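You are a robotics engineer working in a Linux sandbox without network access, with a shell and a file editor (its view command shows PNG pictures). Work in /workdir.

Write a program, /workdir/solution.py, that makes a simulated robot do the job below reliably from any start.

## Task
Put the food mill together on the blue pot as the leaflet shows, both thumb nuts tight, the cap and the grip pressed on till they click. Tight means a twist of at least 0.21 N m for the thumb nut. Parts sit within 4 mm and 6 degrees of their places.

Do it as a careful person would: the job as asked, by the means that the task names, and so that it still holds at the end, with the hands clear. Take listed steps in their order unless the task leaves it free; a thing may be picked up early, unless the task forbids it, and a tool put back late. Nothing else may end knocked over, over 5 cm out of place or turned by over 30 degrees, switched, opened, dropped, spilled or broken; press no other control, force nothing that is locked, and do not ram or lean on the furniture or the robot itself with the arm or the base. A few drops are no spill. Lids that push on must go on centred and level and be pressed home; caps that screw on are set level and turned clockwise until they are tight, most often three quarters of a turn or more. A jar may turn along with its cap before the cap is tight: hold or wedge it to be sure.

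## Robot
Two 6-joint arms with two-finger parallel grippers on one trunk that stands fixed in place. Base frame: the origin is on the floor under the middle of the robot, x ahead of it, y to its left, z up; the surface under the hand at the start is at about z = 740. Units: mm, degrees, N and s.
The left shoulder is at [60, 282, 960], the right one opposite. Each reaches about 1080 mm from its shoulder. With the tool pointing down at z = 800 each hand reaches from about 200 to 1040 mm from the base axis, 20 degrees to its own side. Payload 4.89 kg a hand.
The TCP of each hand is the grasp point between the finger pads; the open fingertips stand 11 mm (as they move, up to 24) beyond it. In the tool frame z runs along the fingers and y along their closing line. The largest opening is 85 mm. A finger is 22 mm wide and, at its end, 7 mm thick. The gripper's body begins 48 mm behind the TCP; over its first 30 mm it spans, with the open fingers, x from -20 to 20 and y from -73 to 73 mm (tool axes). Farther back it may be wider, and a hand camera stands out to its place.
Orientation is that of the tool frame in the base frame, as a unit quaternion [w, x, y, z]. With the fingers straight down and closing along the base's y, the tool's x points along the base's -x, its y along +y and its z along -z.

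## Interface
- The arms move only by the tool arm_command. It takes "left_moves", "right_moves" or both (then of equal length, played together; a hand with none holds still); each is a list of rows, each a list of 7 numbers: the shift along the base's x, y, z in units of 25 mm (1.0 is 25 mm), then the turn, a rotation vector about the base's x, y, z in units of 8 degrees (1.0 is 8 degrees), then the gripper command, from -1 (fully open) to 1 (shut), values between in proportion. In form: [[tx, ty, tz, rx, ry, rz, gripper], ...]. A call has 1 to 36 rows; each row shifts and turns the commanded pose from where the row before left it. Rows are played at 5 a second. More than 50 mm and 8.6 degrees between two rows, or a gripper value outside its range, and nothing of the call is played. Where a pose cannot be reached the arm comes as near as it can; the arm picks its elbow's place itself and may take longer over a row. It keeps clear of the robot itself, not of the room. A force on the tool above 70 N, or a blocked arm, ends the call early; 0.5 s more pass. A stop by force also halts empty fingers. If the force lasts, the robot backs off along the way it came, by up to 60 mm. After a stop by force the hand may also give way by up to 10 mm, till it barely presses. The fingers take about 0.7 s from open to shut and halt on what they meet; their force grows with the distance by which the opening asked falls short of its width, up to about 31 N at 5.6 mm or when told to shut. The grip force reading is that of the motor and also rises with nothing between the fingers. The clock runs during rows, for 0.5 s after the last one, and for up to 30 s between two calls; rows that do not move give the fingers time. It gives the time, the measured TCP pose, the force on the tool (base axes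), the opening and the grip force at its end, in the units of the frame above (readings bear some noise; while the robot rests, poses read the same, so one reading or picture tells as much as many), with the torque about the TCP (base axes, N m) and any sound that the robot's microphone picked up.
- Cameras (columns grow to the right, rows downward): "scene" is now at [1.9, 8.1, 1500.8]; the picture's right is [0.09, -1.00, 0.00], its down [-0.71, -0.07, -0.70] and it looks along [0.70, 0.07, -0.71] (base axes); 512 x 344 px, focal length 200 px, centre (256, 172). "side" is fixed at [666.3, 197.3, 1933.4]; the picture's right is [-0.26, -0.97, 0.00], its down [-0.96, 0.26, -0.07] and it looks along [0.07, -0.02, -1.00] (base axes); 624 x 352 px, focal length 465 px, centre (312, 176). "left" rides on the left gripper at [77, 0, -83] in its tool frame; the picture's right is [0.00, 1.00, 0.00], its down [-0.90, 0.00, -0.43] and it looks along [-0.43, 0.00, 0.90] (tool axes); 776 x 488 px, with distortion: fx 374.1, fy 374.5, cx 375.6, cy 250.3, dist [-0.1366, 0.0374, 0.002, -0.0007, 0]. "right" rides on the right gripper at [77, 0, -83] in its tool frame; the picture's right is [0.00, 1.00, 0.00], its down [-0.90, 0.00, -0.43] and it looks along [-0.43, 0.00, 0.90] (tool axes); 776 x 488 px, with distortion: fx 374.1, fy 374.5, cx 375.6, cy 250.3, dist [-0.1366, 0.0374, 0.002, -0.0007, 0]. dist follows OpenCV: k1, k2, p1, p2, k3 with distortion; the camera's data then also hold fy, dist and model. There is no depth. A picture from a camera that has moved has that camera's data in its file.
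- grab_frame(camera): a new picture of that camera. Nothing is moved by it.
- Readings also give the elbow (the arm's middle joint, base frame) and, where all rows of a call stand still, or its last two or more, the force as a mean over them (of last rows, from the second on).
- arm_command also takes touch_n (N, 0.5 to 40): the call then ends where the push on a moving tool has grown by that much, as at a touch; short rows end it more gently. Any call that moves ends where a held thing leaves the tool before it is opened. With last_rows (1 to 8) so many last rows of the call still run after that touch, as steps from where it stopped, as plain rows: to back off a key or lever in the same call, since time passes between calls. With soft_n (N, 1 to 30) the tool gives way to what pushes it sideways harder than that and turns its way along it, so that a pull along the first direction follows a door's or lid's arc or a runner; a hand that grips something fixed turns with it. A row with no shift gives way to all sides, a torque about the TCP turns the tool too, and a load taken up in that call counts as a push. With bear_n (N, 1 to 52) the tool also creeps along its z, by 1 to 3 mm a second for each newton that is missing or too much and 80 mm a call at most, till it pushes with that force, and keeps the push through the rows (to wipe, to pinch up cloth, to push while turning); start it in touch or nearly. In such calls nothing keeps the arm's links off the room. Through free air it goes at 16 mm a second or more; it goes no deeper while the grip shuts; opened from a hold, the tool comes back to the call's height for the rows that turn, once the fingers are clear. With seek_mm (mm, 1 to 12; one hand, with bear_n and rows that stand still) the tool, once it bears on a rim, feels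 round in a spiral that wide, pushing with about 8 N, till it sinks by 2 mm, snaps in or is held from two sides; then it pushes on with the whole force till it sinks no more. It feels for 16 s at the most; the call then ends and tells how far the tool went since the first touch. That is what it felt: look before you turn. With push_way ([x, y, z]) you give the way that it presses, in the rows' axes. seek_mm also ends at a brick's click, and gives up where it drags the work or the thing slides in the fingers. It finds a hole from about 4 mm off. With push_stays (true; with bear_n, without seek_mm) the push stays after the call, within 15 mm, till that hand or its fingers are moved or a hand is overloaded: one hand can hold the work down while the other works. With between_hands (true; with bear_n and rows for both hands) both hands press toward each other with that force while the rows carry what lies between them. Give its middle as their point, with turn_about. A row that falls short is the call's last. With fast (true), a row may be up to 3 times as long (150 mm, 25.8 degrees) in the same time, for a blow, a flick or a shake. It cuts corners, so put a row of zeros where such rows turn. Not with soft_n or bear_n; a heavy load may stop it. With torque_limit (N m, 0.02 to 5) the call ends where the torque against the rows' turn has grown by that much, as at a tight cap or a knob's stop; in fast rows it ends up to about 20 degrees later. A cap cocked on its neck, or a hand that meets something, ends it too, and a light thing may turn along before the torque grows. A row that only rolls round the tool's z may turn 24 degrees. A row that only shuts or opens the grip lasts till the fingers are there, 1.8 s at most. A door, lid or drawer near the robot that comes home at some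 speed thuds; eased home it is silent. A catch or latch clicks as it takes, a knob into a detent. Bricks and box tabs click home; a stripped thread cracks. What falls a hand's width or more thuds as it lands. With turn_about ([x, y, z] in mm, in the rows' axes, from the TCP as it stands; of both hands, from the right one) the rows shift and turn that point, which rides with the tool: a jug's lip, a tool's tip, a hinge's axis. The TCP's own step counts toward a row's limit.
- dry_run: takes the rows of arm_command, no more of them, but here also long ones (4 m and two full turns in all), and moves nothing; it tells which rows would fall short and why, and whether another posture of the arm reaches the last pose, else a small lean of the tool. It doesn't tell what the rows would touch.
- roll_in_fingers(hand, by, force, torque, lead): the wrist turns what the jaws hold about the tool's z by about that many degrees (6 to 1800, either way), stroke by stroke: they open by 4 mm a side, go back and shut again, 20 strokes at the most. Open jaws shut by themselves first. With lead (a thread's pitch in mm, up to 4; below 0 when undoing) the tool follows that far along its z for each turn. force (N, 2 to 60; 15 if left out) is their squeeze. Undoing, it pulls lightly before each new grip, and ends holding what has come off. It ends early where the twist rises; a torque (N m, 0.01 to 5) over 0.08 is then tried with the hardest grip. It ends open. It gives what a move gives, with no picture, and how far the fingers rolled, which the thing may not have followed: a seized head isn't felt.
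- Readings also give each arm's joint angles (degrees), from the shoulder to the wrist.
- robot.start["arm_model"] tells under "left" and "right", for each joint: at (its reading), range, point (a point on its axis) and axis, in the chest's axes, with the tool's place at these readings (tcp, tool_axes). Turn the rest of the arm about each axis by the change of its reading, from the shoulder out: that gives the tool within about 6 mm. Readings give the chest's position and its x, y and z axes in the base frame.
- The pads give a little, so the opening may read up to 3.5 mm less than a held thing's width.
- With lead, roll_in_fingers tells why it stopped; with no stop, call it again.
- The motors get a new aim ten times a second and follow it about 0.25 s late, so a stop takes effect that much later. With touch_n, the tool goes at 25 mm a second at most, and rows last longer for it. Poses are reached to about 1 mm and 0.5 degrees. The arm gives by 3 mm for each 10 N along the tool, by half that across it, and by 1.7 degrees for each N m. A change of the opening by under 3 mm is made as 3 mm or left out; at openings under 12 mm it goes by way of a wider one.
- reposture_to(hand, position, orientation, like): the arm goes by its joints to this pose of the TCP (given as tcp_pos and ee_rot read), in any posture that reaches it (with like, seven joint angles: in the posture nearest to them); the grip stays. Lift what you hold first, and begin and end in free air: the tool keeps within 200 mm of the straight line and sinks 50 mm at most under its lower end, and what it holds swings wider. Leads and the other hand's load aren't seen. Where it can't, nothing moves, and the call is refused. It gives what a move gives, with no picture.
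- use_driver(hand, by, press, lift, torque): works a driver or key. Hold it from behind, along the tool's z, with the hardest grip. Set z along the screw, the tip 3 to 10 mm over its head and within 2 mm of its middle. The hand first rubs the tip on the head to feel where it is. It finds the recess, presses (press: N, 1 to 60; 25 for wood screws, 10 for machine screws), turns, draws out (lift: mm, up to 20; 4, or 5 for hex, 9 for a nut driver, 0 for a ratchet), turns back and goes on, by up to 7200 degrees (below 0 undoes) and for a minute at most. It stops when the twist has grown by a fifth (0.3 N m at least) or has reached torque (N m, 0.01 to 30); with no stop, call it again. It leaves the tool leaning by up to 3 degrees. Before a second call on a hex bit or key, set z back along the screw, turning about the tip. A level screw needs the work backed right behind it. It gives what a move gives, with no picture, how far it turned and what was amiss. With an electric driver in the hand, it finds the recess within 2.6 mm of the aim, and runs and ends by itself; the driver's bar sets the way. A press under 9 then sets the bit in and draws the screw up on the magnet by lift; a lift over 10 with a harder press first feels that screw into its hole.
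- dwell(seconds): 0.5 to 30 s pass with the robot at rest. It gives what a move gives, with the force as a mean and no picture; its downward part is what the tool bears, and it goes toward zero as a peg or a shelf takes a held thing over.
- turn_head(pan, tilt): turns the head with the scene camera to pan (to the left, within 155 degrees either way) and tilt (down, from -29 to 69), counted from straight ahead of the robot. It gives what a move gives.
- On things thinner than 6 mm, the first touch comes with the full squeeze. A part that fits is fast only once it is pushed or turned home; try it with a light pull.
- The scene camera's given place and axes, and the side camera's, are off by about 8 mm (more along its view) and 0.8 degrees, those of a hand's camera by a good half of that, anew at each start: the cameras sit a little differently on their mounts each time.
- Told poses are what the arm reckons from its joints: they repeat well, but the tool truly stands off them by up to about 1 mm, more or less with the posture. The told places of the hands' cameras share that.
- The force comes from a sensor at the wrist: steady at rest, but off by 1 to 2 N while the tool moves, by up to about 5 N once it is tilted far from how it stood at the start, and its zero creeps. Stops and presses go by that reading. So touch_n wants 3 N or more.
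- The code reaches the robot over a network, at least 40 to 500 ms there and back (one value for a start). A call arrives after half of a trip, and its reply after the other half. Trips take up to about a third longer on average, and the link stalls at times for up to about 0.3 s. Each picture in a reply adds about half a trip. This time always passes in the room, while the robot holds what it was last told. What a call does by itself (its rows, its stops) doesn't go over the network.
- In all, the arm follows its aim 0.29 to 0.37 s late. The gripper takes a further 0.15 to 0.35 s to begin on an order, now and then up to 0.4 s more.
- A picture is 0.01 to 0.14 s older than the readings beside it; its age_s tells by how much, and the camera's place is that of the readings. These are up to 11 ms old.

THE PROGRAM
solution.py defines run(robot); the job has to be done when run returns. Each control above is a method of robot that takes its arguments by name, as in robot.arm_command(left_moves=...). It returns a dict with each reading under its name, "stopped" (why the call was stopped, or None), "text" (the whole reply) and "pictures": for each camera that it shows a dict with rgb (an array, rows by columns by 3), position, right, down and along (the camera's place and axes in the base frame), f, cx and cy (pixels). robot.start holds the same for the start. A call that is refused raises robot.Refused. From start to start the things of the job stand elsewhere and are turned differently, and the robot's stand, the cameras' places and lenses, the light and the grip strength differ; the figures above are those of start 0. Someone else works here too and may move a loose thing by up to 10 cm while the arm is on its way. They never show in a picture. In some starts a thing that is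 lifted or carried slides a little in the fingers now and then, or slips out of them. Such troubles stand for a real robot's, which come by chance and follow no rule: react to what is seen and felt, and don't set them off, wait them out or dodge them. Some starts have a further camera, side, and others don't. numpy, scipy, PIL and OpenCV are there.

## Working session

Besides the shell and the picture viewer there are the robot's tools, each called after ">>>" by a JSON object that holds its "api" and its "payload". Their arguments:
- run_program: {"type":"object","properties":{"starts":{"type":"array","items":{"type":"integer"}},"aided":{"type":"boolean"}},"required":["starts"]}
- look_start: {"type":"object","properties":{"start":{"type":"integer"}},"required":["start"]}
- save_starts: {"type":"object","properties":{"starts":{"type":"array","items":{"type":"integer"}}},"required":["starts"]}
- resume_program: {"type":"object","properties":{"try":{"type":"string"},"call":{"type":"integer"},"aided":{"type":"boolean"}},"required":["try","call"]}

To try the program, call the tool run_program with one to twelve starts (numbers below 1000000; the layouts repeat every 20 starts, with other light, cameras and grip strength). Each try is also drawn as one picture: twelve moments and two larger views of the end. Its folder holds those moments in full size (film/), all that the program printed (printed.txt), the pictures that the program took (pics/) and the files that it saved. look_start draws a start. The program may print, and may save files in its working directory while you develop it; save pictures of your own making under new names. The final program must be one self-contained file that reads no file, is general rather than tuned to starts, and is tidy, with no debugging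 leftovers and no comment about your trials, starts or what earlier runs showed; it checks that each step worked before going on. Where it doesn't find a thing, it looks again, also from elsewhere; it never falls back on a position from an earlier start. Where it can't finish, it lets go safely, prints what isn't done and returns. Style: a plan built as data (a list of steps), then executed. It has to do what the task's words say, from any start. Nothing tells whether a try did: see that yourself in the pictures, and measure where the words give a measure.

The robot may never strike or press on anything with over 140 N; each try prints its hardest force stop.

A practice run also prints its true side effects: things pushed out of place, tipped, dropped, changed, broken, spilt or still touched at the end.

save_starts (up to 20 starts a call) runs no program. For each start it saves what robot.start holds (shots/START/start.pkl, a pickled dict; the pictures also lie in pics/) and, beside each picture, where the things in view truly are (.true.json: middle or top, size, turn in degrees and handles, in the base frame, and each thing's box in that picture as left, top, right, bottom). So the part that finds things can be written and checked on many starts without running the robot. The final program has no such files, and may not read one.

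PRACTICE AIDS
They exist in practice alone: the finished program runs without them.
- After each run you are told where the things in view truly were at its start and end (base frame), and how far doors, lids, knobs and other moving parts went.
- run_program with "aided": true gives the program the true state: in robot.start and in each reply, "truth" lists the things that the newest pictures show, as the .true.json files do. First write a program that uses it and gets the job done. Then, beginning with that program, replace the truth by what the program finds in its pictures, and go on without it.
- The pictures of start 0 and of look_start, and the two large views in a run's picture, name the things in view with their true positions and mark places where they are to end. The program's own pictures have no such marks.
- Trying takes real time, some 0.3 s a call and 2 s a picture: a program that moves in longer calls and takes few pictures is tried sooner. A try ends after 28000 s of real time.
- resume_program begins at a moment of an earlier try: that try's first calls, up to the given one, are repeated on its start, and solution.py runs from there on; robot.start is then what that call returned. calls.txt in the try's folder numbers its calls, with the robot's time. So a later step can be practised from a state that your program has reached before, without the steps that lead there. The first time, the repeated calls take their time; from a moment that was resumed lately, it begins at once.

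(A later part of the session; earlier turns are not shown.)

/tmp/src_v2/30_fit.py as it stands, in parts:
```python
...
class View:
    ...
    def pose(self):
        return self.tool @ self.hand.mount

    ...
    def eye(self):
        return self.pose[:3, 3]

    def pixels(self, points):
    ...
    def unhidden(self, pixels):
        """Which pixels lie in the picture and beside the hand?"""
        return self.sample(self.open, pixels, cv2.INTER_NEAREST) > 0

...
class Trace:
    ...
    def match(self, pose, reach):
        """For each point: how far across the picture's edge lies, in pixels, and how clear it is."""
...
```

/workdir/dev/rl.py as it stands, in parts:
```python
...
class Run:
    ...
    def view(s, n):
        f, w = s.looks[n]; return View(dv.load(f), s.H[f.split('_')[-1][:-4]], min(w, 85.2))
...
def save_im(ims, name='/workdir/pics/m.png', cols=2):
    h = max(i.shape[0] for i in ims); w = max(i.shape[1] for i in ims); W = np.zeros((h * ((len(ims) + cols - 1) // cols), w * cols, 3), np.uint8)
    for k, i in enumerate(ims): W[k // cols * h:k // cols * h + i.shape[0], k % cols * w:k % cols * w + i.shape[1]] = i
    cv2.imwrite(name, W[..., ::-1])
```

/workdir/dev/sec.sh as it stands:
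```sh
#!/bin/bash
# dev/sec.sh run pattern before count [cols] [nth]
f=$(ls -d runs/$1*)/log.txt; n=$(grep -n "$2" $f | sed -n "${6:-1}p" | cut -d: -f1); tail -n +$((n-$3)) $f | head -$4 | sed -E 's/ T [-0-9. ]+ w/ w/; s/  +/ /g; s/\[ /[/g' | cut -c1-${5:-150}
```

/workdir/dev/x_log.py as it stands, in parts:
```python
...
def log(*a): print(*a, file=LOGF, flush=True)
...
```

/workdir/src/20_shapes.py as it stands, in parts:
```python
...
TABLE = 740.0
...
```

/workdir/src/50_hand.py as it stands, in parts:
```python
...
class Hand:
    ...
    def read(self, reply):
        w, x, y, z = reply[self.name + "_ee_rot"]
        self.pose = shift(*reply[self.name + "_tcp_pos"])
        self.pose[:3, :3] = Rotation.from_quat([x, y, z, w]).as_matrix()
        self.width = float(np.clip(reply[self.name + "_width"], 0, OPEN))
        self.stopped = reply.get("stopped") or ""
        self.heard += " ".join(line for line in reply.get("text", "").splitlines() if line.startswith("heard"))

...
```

```bash
cd /workdir; cat src/60_plan.py; cat dev/x_log.py dev/x_run.py dev/rl.py
```

```text
# ----------------------------------------------------------------------------------------------
# Planning grasps, ways through the air and stops on the table
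# ----------------------------------------------------------------------------------------------

class Pinch(NamedTuple):
    """Where a part can be held: on both sides of a line along its z, which stands at `x`."""
    low: float
    high: float
    width: float
    round: bool = True      # if not, the fingers have to close along the part's y
    floor: float = -1e3     # the height on the part that the fingers have to stay above
    x: float = 0.0


PINCHES = {
    "disc": [Pinch(8, 20, 12, floor=5.5)], "sweeper": [Pinch(62, 89, 10)], "spring": [Pinch(17, 28, 19, floor=16)],
    "collar": [Pinch(0, 11, 28)], "bar": [Pinch(0, 10, 24, round=False)], "nut": [Pinch(6, 16, 30)],
    "crank": [Pinch(0, 16, 24, round=False), Pinch(12, 36, 8, floor=12, x=70)],
    "cap": [Pinch(2, 15, 22)], "grip": [Pinch(30, 40, 31)],
}
RIMS = {        # a wall's radius and height where it is held, its slope, and the bearings clear of handles
    "bowl": (93.6, 70, 20, [quarter + a for quarter in range(0, 360, 90) for a in (28, 45, 62)]),
    "pot": (88, 72, 0, [half + a for half in (0, 180) for a in range(45, 136, 15)]),
}
TILTS = (0, 15, -15, 25, -25, 35, -35, 45, -45)
MARGIN = 4.0            # the least gap between a hand or its load and anything else
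CLEARANCE = 22.0        # the gap that they keep on their way, where there is room for it
HOVER = shift(z=-70)    # where the tool looks from, and comes from, when it takes or leaves a thing


class Grasp(NamedTuple):
    tool: np.ndarray    # in the thing's frame
    width: float
    tilt: float

    @property
    def opening(self):
        return self.width + 20.0


class Carry(NamedTuple):
    hand: Hand
    grasp: Grasp
    goal: np.ndarray


def fingertips(pinch, tool, floors):
    """Where the fingertips best cover a pinch and stay above some planes, as a shift from `tool`."""
    places = np.mgrid[-10:11, 0:1, -12:21].reshape(3, -1).T
    line = apply(inv(tool), [(pinch.x, 0, z) for z in np.linspace(pinch.low, pinch.high, 12)])
    inside = np.minimum(11 - np.abs(line[:, 0] - places[:, :1]), places[:, 2:] - line[:, 2])
    cover = np.clip(inside / 4, 0, 1).mean(1) * (pinch.high - pinch.low)
    corners = apply(tool, places[:, None] + [(-10, 0, 0), (10, 0, 0)])
    cover *= (corners @ floors[:, :3].T + floors[:, 3] >= 0).all((1, 2))
    best = np.argmax(cover - 0.05 * np.linalg.norm(places, axis=1))
    return places[best] if cover[best] > 2.5 else None


def pinch_grasps(thing, pinch, pose, goal, tilts):
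    up, up_then = pose[2, :3], goal[2, :3]
    floors = np.array([(*up, pose[2, 3] - thing.foot(pose) - 1.9), (0, 0, 1, -pinch.floor),
                       (*up_then, goal[2, 3] - thing.foot(goal) - 1.9)])
    leaning = up if 10 < lean(pose) < 170 else up_then
    yaws = math.degrees(math.atan2(leaning[1], leaning[0])) + np.arange(0, 360, 15) if pinch.round else (0, 180)
    body, knuckles = cKDTree(thing.cloud), hand_balls(pinch.width)[hand_balls(pinch.width)[:, 3] > 9]
    for yaw, tilt in itertools.product(yaws, tilts):
        closing = turn(z=yaw)[:3, 1]
        tool = shift(pinch.x, 0, (pinch.low + pinch.high) / 2)
        tool[:3, 1], tool[:3, 2] = closing, unit(closing * (closing @ up) - up)
        tool[:3, 0] = np.cross(closing, tool[:3, 2])
        tool = tool @ turn(y=tilt)
        tilt_then = lean(goal @ tool @ DOWN)
        if max(abs(closing @ up), abs(closing @ up_then)) < 0.2 and tilt_then < 75:
            if (tips := fingertips(pinch, tool, floors)) is not None:
                tool = tool @ shift(*tips) @ shift(z=-tip_reach(pinch.width))
                if (body.query(apply(tool, knuckles[:, :3]))[0] > knuckles[:, 3]).all():
                    yield Grasp(tool, pinch.width, max(abs(tilt), tilt_then))


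def grasps_of(thing, pose=np.eye(4), goal=np.eye(4), tilts=(0,)):
    """The ways to hold a thing that lies as at `pose` and is to lie as at `goal`. The fingers
    close level, and the tool may tilt about their closing line."""
    if thing.kind in RIMS:
        radius, height, slope, bearings = RIMS[thing.kind]
        return [Grasp(turn(z=bearing - 90) @ shift(0, radius, height) @ turn(x=-slope) @ turn(z=flip)
                      @ DOWN @ shift(z=14 - tip_reach(4.0)), 4.0, 0)
                for bearing in bearings for flip in (0, 180)]
    choices = (list(pinch_grasps(thing, pinch, pose, goal, tilts)) for pinch in PINCHES[thing.kind])
    return next(filter(None, choices), [])


def load_balls(thing, hold):
    points = apply(hold, thing.cloud[::1 + len(thing.cloud) // 250])
    return np.c_[points, np.full(len(points), 2.0 + thing.size / 40)]


class Space:
    """The room that some things, each at a pose, leave to a hand."""

    def __init__(self, standing):
        points = np.vstack([(0, 0, 0), *[apply(pose, thing.cloud) for thing, pose in standing]])
        self.tree = cKDTree(points)
        bare = np.ones((500, 600), bool)
        bare[self.cells(points)] = False
        self.bare = 4.0 * ndimage.distance_transform_edt(bare)

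    @staticmethod
    def cells(points):
        return tuple(np.moveaxis(np.clip((points[..., :2] + [0, 1000]) / 4, 0, [499, 599]).astype(int), -1, 0))

    def room(self, points):
        """How far, seen from above, the nearest of the points is from the things."""
        return self.bare[self.cells(points)].min(-1)

    def gaps(self, hand, tools, carried):
        """For each pose: how near hand, load and arm come to the things, and the wrist to the table."""
        centres, radii = hand.balls(tools, carried)
        gaps = self.tree.query(centres, distance_upper_bound=120)[0] - radii
        heights = (centres[..., 2] - radii - TABLE)[:, radii > 9]
        return np.minimum(gaps.min(1), 4 * heights.min(1))

    def comfort(self, hand, tool, grasp):
        """A merit for a grasp at a pose, below 0 if the hand can't go there and leave again."""
        way = np.array([tool, *between(tool, tool @ HOVER, 18.0)])
        spare = hand.spare(way).min()
        if spare < 0:
            return -1.0
        above = [raised(way[-1], height) for height in (30, 60, 90)]
        gap = self.gaps(hand, [*way, *above], hand_balls(grasp.opening)).min() - MARGIN
        if gap < 0:
            return -1.0
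        roll = abs(hand.wrist(tool)[1])
        return 100 + 2 * min(gap, 15) + min(spare, 25) - 0.8 * grasp.tilt - 0.15 * roll

    def takes(self, pose, grasps, hands):
        """The hands and grasps with which a thing at a pose can be taken, each with its merit."""
        rated = [(self.comfort(hand, pose @ grasp.tool, grasp), hand, grasp) for hand in hands for grasp in grasps]
        return sorted((take for take in rated if take[0] > 0), key=lambda take: -take[0])

    def over(self, hand, track, carried, margin):
        """The poses of a track, lifted till they clear the things, with ramps between; or None."""
        count = np.arange(len(track))
        heights, tried = track[:, 2, 3].copy(), np.zeros(len(track))
        while heights.max() < 1160:
            track[:, 2, 3] = heights = (heights - 24.0 * np.abs(count - count[:, None])).max(1)
            poses, tight = hand.drawn_in(track), heights != tried
            tight[tight] = self.gaps(hand, poses[tight], carried) < margin
            if not tight.any():
                return poses
            heights, tried = heights + 6.0 * tight, heights
        return None

    def way(self, hand, goal, clearance):
        """A clear path of the hand to a pose, or None. A load stays as low as the things allow."""
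        load, pace, pivot = hand.load, 40.0, np.eye(4)
        bare = carried = hand_balls(hand.opening if load is None else round(hand.width))
        if load is not None:
            carried, pace, pivot = np.vstack([bare, load_balls(load, hand.hold)]), 25.0, hand.hold
        least = min(MARGIN, self.gaps(hand, [hand.aim, goal], bare).min() - 2)
        starts = hand.aim, hand.drawn_in(hand.aim @ HOVER)
        for margin, start, long_way in itertools.product((clearance, MARGIN), starts, (False, True)):
            track = np.array([start, *between(start, goal, 12.0, pivot, long_way)])
            if load is None:
                track[:, 2, 3] = max(start[2, 3], goal[2, 3])
            else:
                track[:, 2, 3] += [TABLE + clearance - load.foot(tool @ hand.hold) for tool in track]
                track[[0, -1], 2, 3] = np.maximum(track[[0, -1], 2, 3], (start[2, 3], goal[2, 3]))
            if (track := self.over(hand, track, carried, margin)) is not None:
                path = np.array([*leg(hand.aim, start, pace / 2), *leg(start, track[0], pace / 2),
                                 *thinned(track, pace), *leg(track[-1], goal, pace / 2)])
                if hand.spare(path).min() > -6 and self.gaps(hand, path, bare).min() >= least:
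                    return list(path)
        return None


class Router:
    """Finds the carries that bring a thing from the table to one of its seats, by way of free
    spots. `now` is the space around it, `later` the same with the mill where it is going to be."""

    def __init__(self, thing, hands, now, later, table, seats, height):
        self.thing, self.hands, self.now, self.later = thing, hands, now, later
        self.rests = [rest for rest in thing.rests if lean(rest) < lean(thing.pose) + 5 and not 10 < lean(rest) < 80]
        self.endings = list(self.ways_to_seat(np.array(seats), height))
        self.spots = self.free_spots(table)
        able = np.zeros(len(self.spots), bool)
        for _, carry in self.endings:
            able |= carry.hand.spare(self.spots @ carry.grasp.tool @ HOVER) > 10
        self.last_spots = self.spots[able & (self.spots[:, 2, 2] > 0.99)]
        off_centre = np.linalg.norm(self.spots[:, :2, 3] - [650, 100], axis=1)
        self.first_spots = self.spots[np.argsort(off_centre, kind="stable")][::7]

    def ways_to_seat(self, seats, height):
        """For each untilted grasp of the first hand: the best seat that it serves, with a merit."""
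        hand = self.hands[0]
        for grasp in grasps_of(self.thing):
            tools = np.stack([shift(z=above) @ seats @ grasp.tool for above in (10, height)], 1)
            spare = hand.spare(tools).min(1)
            merit = np.minimum(spare, 25) - 0.2 * np.abs(hand.wrist(tools[:, 0])[1])
            for k in sorted(np.flatnonzero(spare > 0), key=lambda k: -merit[k]):
                if self.later.gaps(hand, tools[k], hand_balls(grasp.opening)).min() > MARGIN:
                    yield merit[k], Carry(hand, grasp, seats[k])
                    break

    def free_spots(self, table):
        """Poses with the thing's feet inside the sides `table`, the roomy and near ones first."""
        thing, spots = self.thing, []
        places = np.mgrid[500:1000:25, -400:800:25].reshape(2, -1).T + thing.pose[:2, 3] % 25
        for rest, yaw in itertools.product(self.rests, range(0, 360, 30)):
            pose = turn(z=yaw) @ rest
            points = apply(pose, thing.cloud)
            feet, outline = points[points[:, 2] < TABLE + 4, :2], points[::1 + len(points) // 300, :2]
            inside = places[(places @ table[:, :2].T + (feet @ table[:, :2].T).max(0) + table[:, 2] < 0).all(1)]
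            room = self.later.room(inside[:, None] + outline)
            cost = np.linalg.norm(inside - thing.pose[:2, 3], axis=1) - 4 * room.clip(0, 60)
            spots += [(c, shift(*place) @ pose) for c, place, r in zip(cost, inside, room) if r > 15]
        return np.array([pose for _, pose in sorted(spots, key=lambda spot: spot[0])]).reshape(-1, 4, 4)

    def straight(self, pose):
        """The best single carry from a pose to a seat, or None."""
        rated = [(comfort + merit, carry) for merit, carry in self.endings if lean(pose) < 10
                 if (comfort := self.later.comfort(carry.hand, pose @ carry.grasp.tool, carry.grasp)) > 0]
        return [max(rated, key=lambda option: option[0])[1]] if rated else None

    def stops(self, pose, spots):
        """Carries from a pose, one to each of the spots that can be served."""
        takes, able = [], []
        for rest in self.rests:
            alike = np.isclose(spots[:, 2], rest[2]).all(1)
            grasps = grasps_of(self.thing, pose, rest, TILTS) if alike.any() else []
            for _, hand, grasp in self.now.takes(pose, grasps, self.hands):
                takes.append((hand, grasp))
                able.append(alike & (hand.spare(spots @ grasp.tool) > 15))
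        for spot, row in zip(spots, np.transpose(able)):
            for hand, grasp in itertools.islice(itertools.compress(takes, row), 6):
                if self.now.comfort(hand, spot @ grasp.tool, grasp) > 0:
                    yield Carry(hand, grasp, spot)
                    break

    def route(self, pose, stops):
        """The carries from a pose to a seat with so many stops, or None."""
        if stops == 0:
            return self.straight(pose)
        spots = self.last_spots if stops == 1 else self.first_spots
        for carry in itertools.islice(self.stops(pose, spots), 60):
            if rest := self.route(carry.goal, stops - 1):
                return [carry, *rest]
        return None

    def shortest(self, least_stops=0):
        routes = (self.route(self.thing.pose, stops) for stops in range(least_stops, 3) if self.endings)
        return next(filter(None, routes), None)


# ---- dev harness
import pickle, time, os, traceback, re
np.set_printoptions(precision=1, suppress=True, linewidth=220)
LOGF = open('log.txt', 'w'); TRUTHF = open('truth.pkl', 'wb')
def log(*a): print(*a, file=LOGF, flush=True)
SHORT = {'blue enamel pot': 'pot', 'food mill bowl': 'bowl', 'sieve disc': 'disc', 'spiral sweeper': 'sweeper', 'coil spring': 'spring', 'white collar': 'collar',
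         'cross bar': 'bar', 'red crank': 'crank', 'thumb nut': 'nut', 'wooden grip': 'grip', 'red cap': 'cap', 'leaflet': 'leaflet'}
def pp(P): return '(%.1f %.1f %.1f y%.1f l%.1f)' % (*P[:3, 3], heading(P), lean(P)) if P is not None else 'None'
class Spy:
    def __init__(s, robot): s.r = robot; s.n = 0; s.start = robot.start; s.Refused = robot.Refused; s.truth = []; s.about = None; s.last = {}; s.handled = set()
    def __getattr__(s, name):
        def call(**kw):
            try: o = getattr(s.r, name)(**kw)
            except s.r.Refused as e: s.n += 1; log(s.n, 'REFUSED', name, e); raise
            s.n += 1
            if name == 'grab_frame':
                s.truth = o.get('truth', []); pickle.dump((s.n, s.truth), TRUTHF); TRUTHF.flush()
                for t in s.truth:
                    n = SHORT.get(t['name'], t['name']); c = np.array(t['centre']); old = s.last.setdefault(n, [])
                    if n != s.about and n not in s.handled and len(old) >= 1 + (n == 'nut') and min(np.linalg.norm(c - x) for x in old) > 8: log('   MOVED', n, old[-1], c, 't', t['tilt'])
                    if not old or min(np.linalg.norm(c - x) for x in old) > 1: old.append(c); s.handled.discard(n) if n != s.about else 0
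                log(s.n, 'look', kw['camera'], ' '.join('%s%s y%s t%s' % (SHORT.get(t['name']), t['centre'], t['yaw'], t['tilt']) for t in s.truth if s.about and SHORT.get(t['name']) == s.about))
                return o
            h = kw.get('hand') or ('left' if 'left_moves' in kw else 'right')
            rows = np.array(kw.get(h + '_moves', np.zeros((1, 7)))); opts = {k: v for k, v in kw.items() if not k.endswith('_moves') and k != 'hand'}
            said = [l for l in o['text'].split('\n') if not l.startswith(('left_', 'right_', 'time_s', 'chest', 'head', 'truth', 'stops so far')) and l.strip() and 'joints allow' not in l]
            said = [re.sub(r'; the commanded pose.*| \((left|right) hand\)', '', l).replace('the force on the tool changed by as much as was asked', 'TOUCH').replace('stopped in row', 'row') for l in said]
            log(s.n, 't%.0f' % o['time_s'], name if name != 'arm_command' else '', h[0], len(rows), str(np.round(rows[:, :3].sum(0) * 25).astype(int)).replace('  ', ' '), ' '.join('%s=%s' % i for i in opts.items()), '->', np.array(o[h + '_tcp_pos']), 'F', np.array(o[h + '_wrist_force']),
                'T', ' '.join('%.2f' % x for x in o[h + '_wrist_torque']), 'w', o[h + '_width'], '|'.join(said)[:420])
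            return o
        return call
_fit = fit
def fit(solids, pose, views, slack, screens=(), about=None):
    out, sup = _fit(solids, pose, views, slack, screens, about)
    if len(views) <= 3 and VERBOSE:
        name = next((k for k, v in SHAPES.items() if v is solids), '?')
        log('    fit', name, pp(out), 'moved', offset(pose, out), 'sup %.2f' % sup)
    return out, sup
VERBOSE = True
def spy_on(cls, *names):
    for name in names:
        def wrapper(self, *a, _f=getattr(cls, name), _n=name, **k):
            t = next((x.name if isinstance(x, Thing) else x for x in a if isinstance(x, (Thing, str))), None)
            if t is not None: self.robot.about = t.split()[-1]
            if _n in ('take', 'drag'): self.robot.handled.add(self.robot.about)
            g = next((x for x in a if isinstance(x, Grasp)), None)
            if _n in TOP: save(self, _n + (t or ''))
            log('==', _n, t or '', 'tilt %.0f' % g.tilt if g else ''); t0 = time.process_time()
            try: r = _f(self, *a, **k)
            except Setback as e:
                if not hasattr(e, 'seen'): log('== SETBACK in', _n, ':', e); e.seen = 1
                raise
            if r is not None and not isinstance(r, list): log('==', _n, '->', pp(r) if np.shape(r) == (4, 4) else r)
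            if _n in ('look_for', 'survey'): log('== found', {x.name: pp(x.pose) for x in self.things if t in (None, x.name)}, 'cpu %.0f' % (time.process_time() - t0))
            return r
        setattr(cls, name, wrapper)
TOP = ('make_room', 'place', 'tighten', 'press', 'true_up', 'recover', 'lower')
def state(b):
    return dict(poses={t.name: t.pose for t in b.things}, lost=[t.name for t in b.things if t.lost], mill=[t.name for t in b.mill], table=b.table,
                hands={h.name: (h.mount, h.aim, h.opening, h.load and h.load.name, h.hold) for h in b.hands})
def save(b, tag):
    pickle.dump(state(b), open('ck_%s_%d.pkl' % (tag.replace(' ', ''), b.robot.n), 'wb'))
def restore(b, f):
    d = pickle.loads(f[1]); b.robot.n = f[0]
    for t in b.things: t.pose = d['poses'][t.name]; t.lost = t.name in d.get('lost', [])
    b.ready = True; b.mill = [b.named[n] for n in d['mill']]; b.table = d['table']
    for h in b.hands:
        h.mount, h.aim, h.opening, load, h.hold = d['hands'][h.name]; h.load = load and b.named[load]
_find = Chart.find
def quiet_find(self, wanted, things, every_rest=False):
    global VERBOSE
    VERBOSE = False; _s = Thing.sighting; seen = []
    def sighting(t, *a):
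        r = _s(t, *a); seen.append((r[0], t.name, r[1])); return r
    Thing.sighting = sighting
    try: _find(self, wanted, things, every_rest)
    finally: VERBOSE = True; Thing.sighting = _s
    if len(wanted) == 1: log('    sightings', *['%.2f%s' % (m, pp(p)) for m, n, p in sorted(seen, key=lambda x: -x[0])[:3]])
Chart.find = quiet_find
_tint = Thing.tint
def tint(self, *a):
    r = _tint(self, *a); t = np.array(TINTS.get(self.kind, STEEL)); m = (r - t) / ([0.06, 0.06, 0.3] + 0.25 * np.abs(t))
    if VERBOSE: log('    tint', self.kind, '%.2f %.2f %.2f' % tuple(r), 'factor %.2f' % math.exp(-.5 * m @ m))
    return r
Thing.tint = tint
spy_on(Bench, 'survey', 'make_room', 'take', 'set_down', 'drag', 'look_for', 'line_up', 'lower', 'place', 'tighten', 'press', 'true_up', 'sits', 'recover', 'look_over', 'reach_for')

STATE = %s
FROM, TO = None, None
def prepare(b): pass
#HOOK
def run(robot):
    b = Bench(Spy(robot)); plan = PLAN
    try:
        if STATE:
            restore(b, STATE); prepare(b)
            for h in b.hands: h.aim = h.pose
        for step in PLAN[PLAN.index(FROM) if FROM else 0:PLAN.index(TO) if TO else None]:
            if trouble := carry_out(b, *step):
                log('#### FAILED', step, trouble); print('FAILED', step, trouble); carry_out(b, 'recover'); carry_out(b, 'stand_clear'); break
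        else: log('#### DONE'); save(b, 'end')
    except Exception:
        log(traceback.format_exc()); print('CRASH')
# load the looks of a run: R = Run('runs/015_start1005'); R.view(call); R.state(call)
exec(open('/workdir/dev/ld.py').read())
import re
class Run:
    def __init__(s, d):
        s.d = d if d.startswith('/') else '/workdir/' + d
        pics = [f for f in sorted(glob.glob(s.d + '/pics/*.png'), key=lambda f: int(os.path.basename(f).split('_')[0])) if not os.path.basename(f).startswith('000')]
        s.cks = sorted(glob.glob(s.d + '/ck_*.pkl'), key=lambda f: int(f.split('_')[-1][:-4]))
        ck = pickle.load(open(s.cks[-1], 'rb')); s.H = {h: FH(h, ck['hands'][h][0]) for h in ('left', 'right')}
        w = {'l': 85.2, 'r': 85.2}; s.looks = {}; s.tag = {}; tag = ''
        for l in open(s.d + '/log.txt'):
            if l.startswith('== ') and '->' not in l: tag = l[3:].strip()
            if m := re.match(r'\d+ t\d+ \S* ([lr]) .* w ([0-9.]+)', l): w[m[1]] = float(m[2])
            if m := re.match(r'(\d+) look (\w)', l): s.looks[int(m[1])] = (pics[len(s.looks)], w[m[2]]); s.tag[int(m[1])] = tag
        s.truth = {}
        if os.path.exists(s.d + '/truth.pkl'):
            f = open(s.d + '/truth.pkl', 'rb')
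            try:
                while True: n, t = pickle.load(f); s.truth[n] = t
            except EOFError: pass
    def view(s, n):
        f, w = s.looks[n]; return View(dv.load(f), s.H[f.split('_')[-1][:-4]], min(w, 85.2))
    def state(s, n):
        return pickle.load(open(next(f for f in s.cks + s.cks[-1:] if int(f.split('_')[-1][:-4]) >= n or f is s.cks[-1]), 'rb'))
def save_im(ims, name='/workdir/pics/m.png', cols=2):
    h = max(i.shape[0] for i in ims); w = max(i.shape[1] for i in ims); W = np.zeros((h * ((len(ims) + cols - 1) // cols), w * cols, 3), np.uint8)
    for k, i in enumerate(ims): W[k // cols * h:k // cols * h + i.shape[0], k % cols * w:k % cols * w + i.shape[1]] = i
    cv2.imwrite(name, W[..., ::-1])
```

```bash
cd /workdir; dev/sec.sh 016_start1009 "take grip" 0 28 170; echo; dev/sec.sh 016_start1013 "take grip" 0 10 170; echo;  dev/sec.sh 016_start1010 "== look_over" 0 30 170
```

```text
== take grip tilt 45
== reach_for grip tilt 45
240 t885 l 17 [-257 250 100] -> [500.8 470.2 1100.6] F [-0.4 0.1 0. ] w 84.9 
241 t892 r 32 [368 384 -284] -> [867.5 -86.5 816.6] F [-1.8 -0.3 0.7] w 51.3 
242 look right grip[928.0, -43.0, 755.0] y34.0 t83
 fit grip (947.9 -29.7 751.9 y-145.2 l83.7) moved [1.8 2. 0. -0. -0. 0.3] sup 0.75
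 tint grip 0.16 -0.18 -0.52 factor 0.38
== SETBACK in reach_for : the grip is not where it was
== recover 
243 t894 r 5 [-41 -28 50] -> [827. -114.1 865.8] F [-2.2 -0.6 0.4] w 51.3 
== place grip 
== look_for grip 
244 t899 r 21 [18 55 133] -> [845.2 -59.7 1000.1] F [-0.4 0.8 0.1] w 85.1 
245 look right grip[928.0, -43.0, 755.0] y34.0 t83
246 t901 r 9 [0 1 0] -> [845.1 -59.8 999.4] F [-0.4 0.7 0.2] w 85.1 
247 look right grip[928.0, -43.0, 755.0] y34.0 t83
248 t904 r 8 [1 1 0] -> [845.9 -58.4 999.1] F [-0.2 0.7 0.5] w 85.1 
249 look right grip[928.0, -43.0, 755.0] y34.0 t83
 sightings 0.50(946.0 -30.7 751.9 y-144.0 l83.7) 0.28(918.9 -50.9 786.0 y-179.9 l180.0) 0.09(907.3 -52.9 740.0 y0.1 l0.0)
== found {'grip': '(946.0 -30.7 751.9 y-144.0 l83.7)'} cpu 3
== take grip tilt 45
== reach_for grip tilt 45
250 t914 r 19 [23 -28 -183] -> [868.7 -86.7 816.4] F [-1.9 -0.9 1.1] w 51.3 
251 look right grip[928.0, -43.0, 755.0] y34.0 t83
 fit grip (948.0 -30.5 751.9 y-146.1 l83.7) moved [2.1 0.2 0. 0. -0. -2.1] sup 0.72
 tint grip 0.17 -0.17 -0.53 factor 0.37
== SETBACK in reach_for : the grip is not where it was
== recover 

== take grip tilt 45
== reach_for grip tilt 45
209 t920 l 16 [-257 225 100] -> [499.1 469.5 1100.2] F [0.4 0. 0.3] w 85.0 
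210 t928 r 36 [18 683 -284] -> [519.2 211. 815.6] F [1.4 0.1 1.2] w 51.1 
211 look right grip[590.0, 215.0, 754.0] y-74.0 t83
 fit grip (614.2 217.9 751.9 y-176.0 l83.7) moved [1.1 2. 0. 0. 0. 2. ] sup 0.55
 tint grip 0.18 -0.28 -0.41 factor 0.11
== SETBACK in reach_for : the grip is not where it was
== recover 
212 t931 r 5 [-49 -2 50] -> [469.5 208.8 865.2] F [2.1 -0.4 0.7] w 51.1 

== look_over 
278 t1058 l 8 [-40 58 -15] -> [793.9 303.9 987.9] F [-0.3 0.2 -0.2] w 85.1 
279 look left cap[835.0, 246.0, 911.0] y7.0 t0
280 t1062 l 15 [0 -115 12] -> [793.4 189.2 1000. ] F [-0.3 0. -0.7] w 85.1 
281 look left cap[835.0, 246.0, 911.0] y7.0 t0
 fit bowl (835.6 246.1 788.5 y-89.8 l0.0) moved [0.2 0. -0. 0. 0. 0. ] sup 0.86
 fit pot (834.4 246.0 740.0 y-89.8 l0.0) moved [-0.2 -0. 0. 0. 0. 0.4] sup 0.71
== sits bar 
 fit bar (836.5 246.8 867.3 y-89.9 l1.2) moved [0.9 0.7 -1.2 0.2 -1.1 -0.1] sup 0.83
 tint bar -0.22 0.36 -0.44 factor 0.25
== sits -> False
== SETBACK in look_over : the bar does not sit right
== recover 
== look_over 
282 t1067 l 15 [0 115 0] -> [794.4 304.1 1000.3] F [0.2 0.8 -0.1] w 85.1 
283 look left bar[835.0, 247.0, 877.0] y-90.0 t0
284 t1072 l 15 [0 -114 1] -> [794.6 188.9 1000.5] F [-0.1 0.8 -0.8] w 85.1 
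285 look left bar[835.0, 247.0, 877.0] y-90.0 t0
 fit bowl (835.5 246.3 788.5 y-89.8 l0.0) moved [-0. 0.2 0. 0. 0. 0. ] sup 0.85
 fit pot (834.4 246.0 740.0 y-89.9 l0.0) moved [0. -0. 0. 0. 0. -0.1] sup 0.73
== sits bar 
 fit bar (836.3 245.8 867.5 y-90.0 l1.3) moved [0.7 -0.5 -1.1 -0.2 -1.3 -0.2] sup 0.82
 tint bar -0.22 0.36 -0.51 factor 0.18
== sits -> False
== SETBACK in look_over : the bar does not sit right
== recover 
== look_over 
286 t1077 l 15 [-1 115 -1] -> [794. 304. 1000.2] F [0. 0.2 -0.7] w 85.1 
287 look left bar[835.0, 247.0, 877.0] y-90.0 t0
288 t1081 l 14 [0 -114 0] -> [794.1 189.4 1000.2] F [0.2 0.3 -1.1] w 85.1 
```

```bash
cd /workdir; cat > /tmp/t.py <<'E'
import glob,re,numpy as np,collections
D=collections.defaultdict(list)
for f in sorted(glob.glob('runs/016_*/log.txt')):
    L=open(f).read().split('\n'); ctx=''
    for i,l in enumerate(L):
        if l.startswith('== ') and '->' not in l: ctx=l.split()[1]
        m=re.match(r'\s+tint (\w+) (\S+) (\S+) (\S+) factor (\S+)',l)
        if m:
            sup=float(L[i-1].split()[-1]); D[(m[1],ctx)].append((float(m[2]),float(m[3]),float(m[4]),float(m[5]),sup))
np.set_printoptions(precision=2,suppress=True,linewidth=200)
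for k in sorted(D):
    a=np.array(D[k]); print(k,len(a),'min',a.min(0),'med',np.median(a,0),'max',a.max(0))
E
python3 /tmp/t.py; dev/sec.sh 016_start1012 "take second" 0 42 170
```

```text
('bar', 'reach_for') 24 min [-0.24  0.31 -0.13  0.77  0.51] med [-0.21  0.35  0.16  0.94  0.9 ] max [-0.17  0.4   0.28  1.    0.94]
('bar', 'sits') 66 min [-0.24  0.34 -0.57  0.12  0.73] med [-0.22  0.36 -0.5   0.18  0.82] max [-0.2   0.4   0.27  1.    0.87]
('bowl', 'reach_for') 9 min [-0.22  0.29 -0.31  0.61  0.58] med [-0.19  0.35 -0.24  0.92  0.76] max [-0.15  0.36  0.03  0.99  0.83]
('bowl', 'sits') 9 min [-0.21  0.3  -0.27  0.89  0.81] med [-0.2   0.33 -0.21  0.93  0.83] max [-0.18  0.34 -0.17  0.97  0.85]
('cap', 'reach_for') 9 min [ 0.59  0.22 -0.96  0.77  0.82] med [ 0.69  0.28 -0.83  0.97  0.87] max [ 0.81  0.3  -0.77  0.98  0.9 ]
('cap', 'sits') 7 min [ 0.67  0.27 -0.83  0.85  0.72] med [ 0.76  0.28 -0.77  0.89  0.75] max [ 0.78  0.29 -0.7   0.96  0.86]
('collar', 'reach_for') 11 min [-0.24  0.32  0.25  0.75  0.74] med [-0.2   0.34  0.41  0.97  0.82] max [-0.19  0.41  0.55  1.    0.87]
('collar', 'sits') 9 min [-0.2   0.29  0.27  0.9   0.72] med [-0.19  0.31  0.32  0.95  0.75] max [-0.18  0.34  0.38  0.99  0.84]
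('crank', 'reach_for') 10 min [ 0.46  0.28 -1.03  0.37  0.75] med [ 0.69  0.3  -0.73  0.83  0.88] max [ 0.89  0.39 -0.43  0.91  0.9 ]
('crank', 'sits') 9 min [ 0.51  0.28 -0.98  0.62  0.87] med [ 0.63  0.29 -0.7   0.84  0.89] max [ 0.76  0.34 -0.55  0.96  0.91]
('disc', 'reach_for') 15 min [-0.25  0.33 -0.2   0.52  0.82] med [-0.23  0.38  0.2   0.85  0.94] max [-0.17  0.41  0.45  0.98  0.97]
('disc', 'sits') 9 min [-0.24  0.33 -0.21  0.63  0.73] med [-0.22  0.36  0.19  0.91  0.82] max [-0.2   0.4   0.21  0.95  0.88]
('grip', 'reach_for') 34 min [ 0.07 -0.28 -0.54  0.1   0.48] med [ 0.17 -0.18 -0.43  0.36  0.63] max [ 0.19 -0.1  -0.08  0.99  0.84]
('grip', 'sits') 7 min [ 0.09 -0.16 -0.55  0.47  0.72] med [ 0.11 -0.13 -0.32  0.9   0.74] max [ 0.14 -0.11 -0.21  0.99  0.78]
('nut', 'reach_for') 47 min [-0.29  0.01 -1.04  0.    0.02] med [-0.22  0.37 -0.59  0.88  0.82] max [-0.01  0.47 -0.01  0.98  0.88]
('nut', 'sits') 37 min [-0.28  0.05 -0.97  0.01  0.12] med [-0.22  0.37 -0.54  0.91  0.81] max [-0.02  0.44  0.11  0.99  0.9 ]
('pot', 'reach_for') 2 min [-0.2   0.3   0.05  0.85  0.58] med [-0.19  0.3   0.13  0.9   0.65] max [-0.18  0.31  0.21  0.95  0.71]
('spring', 'reach_for') 12 min [-0.18  0.25 -0.45  0.84  0.61] med [-0.16  0.3  -0.33  0.95  0.68] max [-0.13  0.34 -0.25  0.99  0.78]
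('spring', 'sits') 9 min [-0.23  0.34 -0.33  0.69  0.77] med [-0.22  0.36 -0.27  0.82  0.84] max [-0.2   0.38 -0.2   0.91  0.88]
('sweeper', 'reach_for') 18 min [-0.24  0.33 -0.01  0.78  0.81] med [-0.22  0.38  0.14  0.92  0.93] max [-0.15  0.42  0.3   0.99  0.96]
('sweeper', 'sits') 9 min [-0.24  0.34  0.07  0.89  0.81] med [-0.22  0.36  0.21  0.92  0.87] max [-0.2   0.4   0.25  1.    0.88]
== take second nut tilt 0
== reach_for second nut tilt 0
29 t93 r 32 [-356 -472 260] -> [498.6 -470.2 1099.6] F [0. -0.4 0. ] w 31.0 
30 t98 l 22 [198 -194 -264] -> [697.3 275.7 835.9] F [-0.2 0.3 0.4] w 50.4 
31 look left nut[698.0, 277.0, 748.0] y156.0 t0 nut[723.0, 181.0, 748.0] y21.0 t0
 fit nut (697.7 276.3 740.0 y0.2 l0.0) moved [-0.6 -0. 0. 0. 0. 0.2] sup 0.80
 tint nut -0.25 0.39 -0.65 factor 0.91
32 t100 l 1 [0 0 -15] -> [697.7 275.8 820.7] F [-0.4 -0.4 0.6] w 50.4 
33 t103 l 11 [0 1 -55] touch_n=6 -> [697.9 275.7 765.3] F [0.3 0.3 0.6] w 50.4 
34 t105 l 3 [0 0 0] -> [697.9 275.7 765.3] F [0.3 0.5 0.7] w 28.1 
== set_down 
35 t107 l 6 [-74 0 22] -> [656.2 276.4 793.1] F [-0.4 0. 0.4] w 0.0 row 5: the held thing left the tool
== SETBACK in set_down : the second nut slipped out of the fingers
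== recover 
36 t109 l 5 [-1 0 70] -> [655.7 275.6 863.7] F [0. 0.5 -0.1] w 0.0 
== make_room 
== look_for second nut 
37 t116 l 19 [1 0 137] -> [656.5 275.7 1000.1] F [0.3 0.3 0.4] w 85.3 
38 look left nut[652.0, 270.0, 754.0] y48.0 t90 nut[723.0, 181.0, 748.0] y21.0 t0
39 t119 l 8 [-1 0 0] -> [656.5 275.8 999.8] F [-0.4 0.4 0.8] w 85.3 
40 look left nut[652.0, 270.0, 754.0] y48.0 t90 nut[723.0, 181.0, 748.0] y21.0 t0
41 t122 l 9 [0 0 0] -> [656. 275.9 999.9] F [-0.2 0.6 0.3] w 85.3 
42 look left nut[652.0, 270.0, 754.0] y48.0 t90 nut[723.0, 181.0, 748.0] y21.0 t0
 sightings 0.60(658.7 264.4 755.1 y138.3 l90.0) 0.31(651.3 272.6 757.0 y179.9 l180.0) 0.29(658.5 265.7 746.3 y143.9 l44.5)
== found {'second nut': '(658.7 264.4 755.1 y138.3 l90.0)'} cpu 4
== take second nut tilt 45
== reach_for second nut tilt 45
43 t133 l 27 [-54 38 -184] -> [601.6 313.6 816.5] F [1.1 0.8 1.4] w 50.4 
44 look left nut[652.0, 270.0, 754.0] y48.0 t90 nut[723.0, 181.0, 748.0] y21.0 t0
 fit nut (659.2 264.6 755.1 y138.4 l90.0) moved [0.5 0.1 0. -0. -0. 0.1] sup 0.82
 tint nut -0.09 0.19 -1.03 factor 0.22
== SETBACK in reach_for : the second nut is not where it was
== recover 
45 t136 l 5 [-37 33 49] -> [564.9 345.4 865.5] F [0.8 0.9 0.8] w 50.4 
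== make_room 
== look_for second nut 
46 t146 l 33 [93 -82 134] -> [657.9 262.2 999.3] F [-0.1 0.8 0.2] w 85.3 
47 look left nut[652.0, 270.0, 754.0] y48.0 t90 nut[723.0, 181.0, 748.0] y21.0 t0
48 t149 l 9 [1 1 1] -> [658.8 264.6 1000.6] F [-0.3 -0.3 -0.5] w 85.3 
49 look left nut[652.0, 270.0, 754.0] y48.0 t90 nut[723.0, 181.0, 748.0] y21.0 t0
50 t153 l 9 [0 -1 0] -> [658.9 263.8 1000.3] F [-0.4 0.2 0. ] w 85.3 
51 look left nut[652.0, 270.0, 754.0] y48.0 t90 nut[723.0, 181.0, 748.0] y21.0 t0
```

```bash
cd /workdir; export OMP_NUM_THREADS=1 OPENBLAS_NUM_THREADS=1; cat > /tmp/t.py <<'E'
exec(open('/workdir/dev/rl.py').read())
np.set_printoptions(precision=2,suppress=True,linewidth=200)
def wood(self):
    way = self.pose[:3, 2]
    around = np.mgrid[-200:201:10, -200:201:10, 0:1].reshape(3, -1).T
    around = around + self.eye + way * (TABLE - self.eye[2]) / way[2]
    shades = self.shades(around[self.unhidden(self.pixels(around))])
    warmth = shades[:, 0] - shades[:, 1]
    return np.median(shades[warmth >= np.percentile(warmth, 60)], 0)
R=Run('runs/016_start1013')
for n in list(R.looks)[:50:2]+[211]:
    v=R.view(n); print(n,v.hand.name[0],R.tag[n][:24],wood(v), np.log(v.image.mean((0,1))))
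R2=Run('runs/016_start1012')
save_im([R.view(211).image.astype(np.uint8),R2.view(44).image.astype(np.uint8)])
E
python3 /tmp/t.py
```

```text
3 l survey [ 0.16 -0.34  5.06] [4.89 4.78 4.53]
7 l survey [ 0.15 -0.33  5.15] [5.07 4.97 4.75]
12 r survey [ 0.16 -0.26  5.32] [4.99 4.91 4.68]
16 r survey [ 0.21 -0.33  5.24] [5.1  4.96 4.73]
21 l reach_for bowl tilt 0 [ 0.15 -0.34  5.1 ] [4.97 4.86 4.6 ]
32 l line_up bowl [ 0.16 -0.34  5.07] [4.94 4.83 4.59]
36 l reach_for disc tilt 0 [ 0.17 -0.37  5.12] [5.05 4.95 4.73]
47 l line_up disc [ 0.16 -0.34  5.09] [4.95 4.85 4.61]
52 r reach_for sweeper tilt 0 [ 0.22 -0.37  5.09] [5.14 4.96 4.68]
68 l line_up sweeper [ 0.13 -0.32  5.12] [5.03 4.95 4.74]
76 l line_up sweeper [ 0.17 -0.36  5.09] [4.98 4.89 4.67]
83 l line_up spring [ 0.14 -0.32  5.17] [5.05 4.96 4.75]
92 l line_up spring [ 0.17 -0.36  5.12] [5.01 4.92 4.7 ]
99 l line_up collar [ 0.14 -0.33  5.08] [4.96 4.87 4.67]
107 l line_up collar [ 0.17 -0.36  5.04] [4.92 4.83 4.61]
115 l line_up bar [ 0.14 -0.29  5.16] [4.96 4.9  4.74]
123 l line_up bar [ 0.17 -0.36  5.11] [5.01 4.92 4.7 ]
130 l line_up first nut [ 0.16 -0.35  5.14] [4.94 4.87 4.67]
138 l line_up first nut [ 0.17 -0.36  5.08] [4.96 4.87 4.65]
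148 l reach_for first nut tilt [ 0.16 -0.34  5.16] [5.03 4.92 4.68]
152 l reach_for second nut til [ 0.16 -0.35  5.2 ] [5.11 4.98 4.68]
163 l line_up second nut [ 0.16 -0.34  5.04] [4.9  4.79 4.54]
167 l reach_for second nut til [ 0.17 -0.34  5.13] [5.01 4.91 4.67]
177 l reach_for second nut til [ 0.17 -0.36  5.1 ] [4.98 4.89 4.67]
181 l true_up [ 0.17 -0.36  5.14] [5.03 4.93 4.71]
211 r reach_for grip tilt 45 [ 0.2  -0.28  5.07] [4.9  4.76 4.53]
```

View /workdir/pics/m.png

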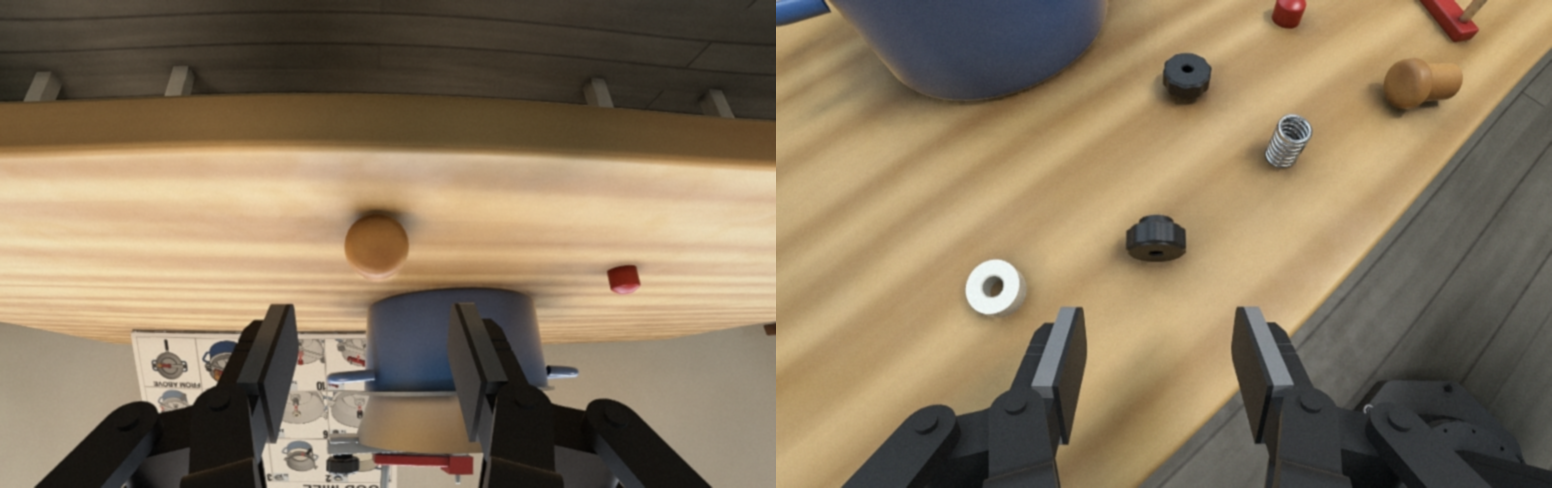

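```bash
cd /workdir; dev/sec.sh 016_start1017 "take first" 0 75 165 | grep -v "^ tint"
```

```text
== take first nut tilt 0
== reach_for first nut tilt 0
192 t546 l 13 [-121 43 -164] -> [723.9 157.2 835.6] F [0.6 0.2 0.9] w 50.0 
193 look left nut[725.0, 158.0, 748.0] y12.0 t0 nut[671.0, 139.0, 748.0] y13.0 t0
 fit nut (723.2 157.9 740.0 y-0.8 l0.0) moved [-0.1 0.3 0. 0. 0. -0.7] sup 0.78
194 t547 l 1 [0 0 -14] -> [723.9 157. 821.6] F [0.4 0.6 0.4] w 50.0 
195 t550 l 12 [-1 1 -56] touch_n=6 -> [723.7 158.3 764.5] F [0.3 0.3 0.4] w 50.0 
196 t552 l 3 [0 0 0] -> [722.4 158.3 764.6] F [0.2 0.6 0.5] w 0.0 
== SETBACK in take : the fingers missed the first nut
== recover 
197 t554 l 5 [0 0 70] -> [723. 158.4 834.5] F [0.8 0.1 0.3] w 0.0 
== place first nut 
== take first nut tilt 0
== reach_for first nut tilt 0
198 t557 l 1 [0 0 0] -> [723. 158.4 834.6] F [0.2 0.9 0.3] w 50.0 
199 look left nut[734.0, 95.0, 748.0] y9.0 t0 nut[671.0, 139.0, 748.0] y13.0 t0
 fit nut (725.0 157.4 740.0 y-0.8 l0.0) moved [1.8 -0.4 0. 0. 0. -0. ] sup 0.02
== SETBACK in reach_for : the first nut is not where it was
== recover 
200 t559 l 5 [0 0 70] -> [722.7 158.5 904.8] F [0.7 0.6 0.4] w 50.0 
== place first nut 
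== look_for first nut 
201 t564 l 19 [1 -1 96] -> [724.8 157.4 1000.7] F [0.4 0.1 0.2] w 84.8 
202 look left nut[734.0, 95.0, 748.0] y9.0 t0 nut[671.0, 139.0, 748.0] y13.0 t0
203 t567 l 9 [-1 0 0] -> [723.4 157.5 1000.5] F [0.4 0.4 0.2] w 84.8 
204 look left nut[734.0, 95.0, 748.0] y9.0 t0 nut[671.0, 139.0, 748.0] y13.0 t0
205 t570 l 9 [0 0 0] -> [723.5 157.5 1000.6] F [0.7 0.3 0.5] w 84.8 
206 look left nut[734.0, 95.0, 748.0] y9.0 t0 nut[671.0, 139.0, 748.0] y13.0 t0
== sits first nut 
 fit nut (921.4 274.8 883.0 y-110.5 l0.1) moved [-0.2 -0.2 -1.4 0. -0.1 -0. ] sup 0.12
== sits -> False
== sits first nut 
 fit nut (921.1 274.3 874.7 y-110.5 l0.3) moved [-0.6 -0.8 -3.3 0.2 -0.2 0. ] sup 0.18
== sits -> False
 sightings 0.87(732.4 94.9 740.0 y0.2 l0.0) 0.64(736.5 89.7 746.3 y128.2 l44.5) 0.63(733.0 94.3 757.0 y179.9 l180.0)
== found {'first nut': '(732.4 94.9 740.0 y0.2 l0.0)'} cpu 3
== take first nut tilt 0
== reach_for first nut tilt 0
207 t577 l 12 [10 -63 -164] -> [733. 94.4 836.4] F [0.4 0.6 0.3] w 50.0 
208 look left nut[734.0, 95.0, 748.0] y9.0 t0 nut[671.0, 139.0, 748.0] y13.0 t0
 fit nut (732.5 94.5 740.0 y0.2 l0.0) moved [0.1 -0.4 0. 0. 0. 0. ] sup 0.77
209 t579 l 1 [0 0 -15] -> [733.4 94.4 821.4] F [0.6 0. 0.5] w 50.0 
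210 t582 l 12 [-1 0 -56] touch_n=6 -> [732.3 94.2 765.4] F [0.3 0.5 0.2] w 50.0 
211 t584 l 3 [0 0 0] -> [732.2 94.2 765.4] F [0.4 0.4 0.3] w 27.5 
212 t590 l 24 [189 181 171] -> [921.4 274.6 936.6] F [0.5 0.5 0.1] w 27.5 
== lower first nut 
== line_up first nut 
213 look left nut[923.0, 274.0, 920.0] y-72.0 t1 nut[671.0, 139.0, 748.0] y13.0 t0
 fit nut (921.2 274.7 911.9 y-109.9 l0.5) moved [0.8 -0. 0.8 0. -0.1 0. ] sup 0.74
 fit nut (921.5 274.6 911.6 y-109.9 l0.4) moved [1.1 -0.1 0.5 -0. -0.2 0. ] sup 0.75
 fit nut (922.9 274.5 910.3 y-109.9 l0.9) moved [2.4 -0.2 -0.8 -0.1 -1.2 0. ] sup 0.82
 fit bowl (882.9 172.4 788.7 y-110.2 l0.0) moved [-0.2 0.3 0.7 0. 0. 0.3] sup 0.87
== line_up -> (920.2 275.6 903.6 y174.8 l179.9)
214 t592 l 4 [0 1 -16] touch_n=8 -> [921.1 275.7 920.6] F [0.6 0.7 0.2] w 27.5 
215 t595 l 7 [-1 0 -14] touch_n=5 -> [920.3 275.7 910.3] F [0.7 0.7 1. ] w 27.5 row 7: TOUCH
216 t597 l 3 [0 0 0] -> [920.3 275.7 910.3] F [0.3 0.6 0.3] w 45.6 
217 t599 l 5 [-1 0 70] -> [919.4 275.4 979.3] F [0.5 0.8 0. ] w 45.6 
218 t602 l 10 [-75 -47 20] -> [844.1 228.5 999.6] F [0.7 0.7 0. ] w 85.3 
219 look left nut[922.0, 276.0, 894.0] y-73.0 t0 nut[671.0, 139.0, 748.0] y13.0 t0
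220 t606 l 15 [1 -115 0] -> [846.3 113.5 1000. ] F [0.3 0.9 0.1] w 85.3 
221 look left nut[922.0, 276.0, 894.0] y-73.0 t0 nut[671.0, 139.0, 748.0] y13.0 t0
 fit bowl (883.0 172.1 788.3 y-110.3 l0.0) moved [0.1 -0.3 -0.4 0. 0. -0. ] sup 0.93
 fit pot (884.6 171.4 739.8 y-111.4 l0.0) moved [0.2 0.1 0. 0. 0. -0. ] sup 0.77
== sits first nut 
 fit nut (921.3 275.6 884.5 y-110.3 l0.5) moved [0.2 0.4 -0.2 -0.5 -0.2 0. ] sup 0.87
== sits -> True
== tighten first nut 
== place first nut 
== SETBACK in tighten : no hold on the first nut
```

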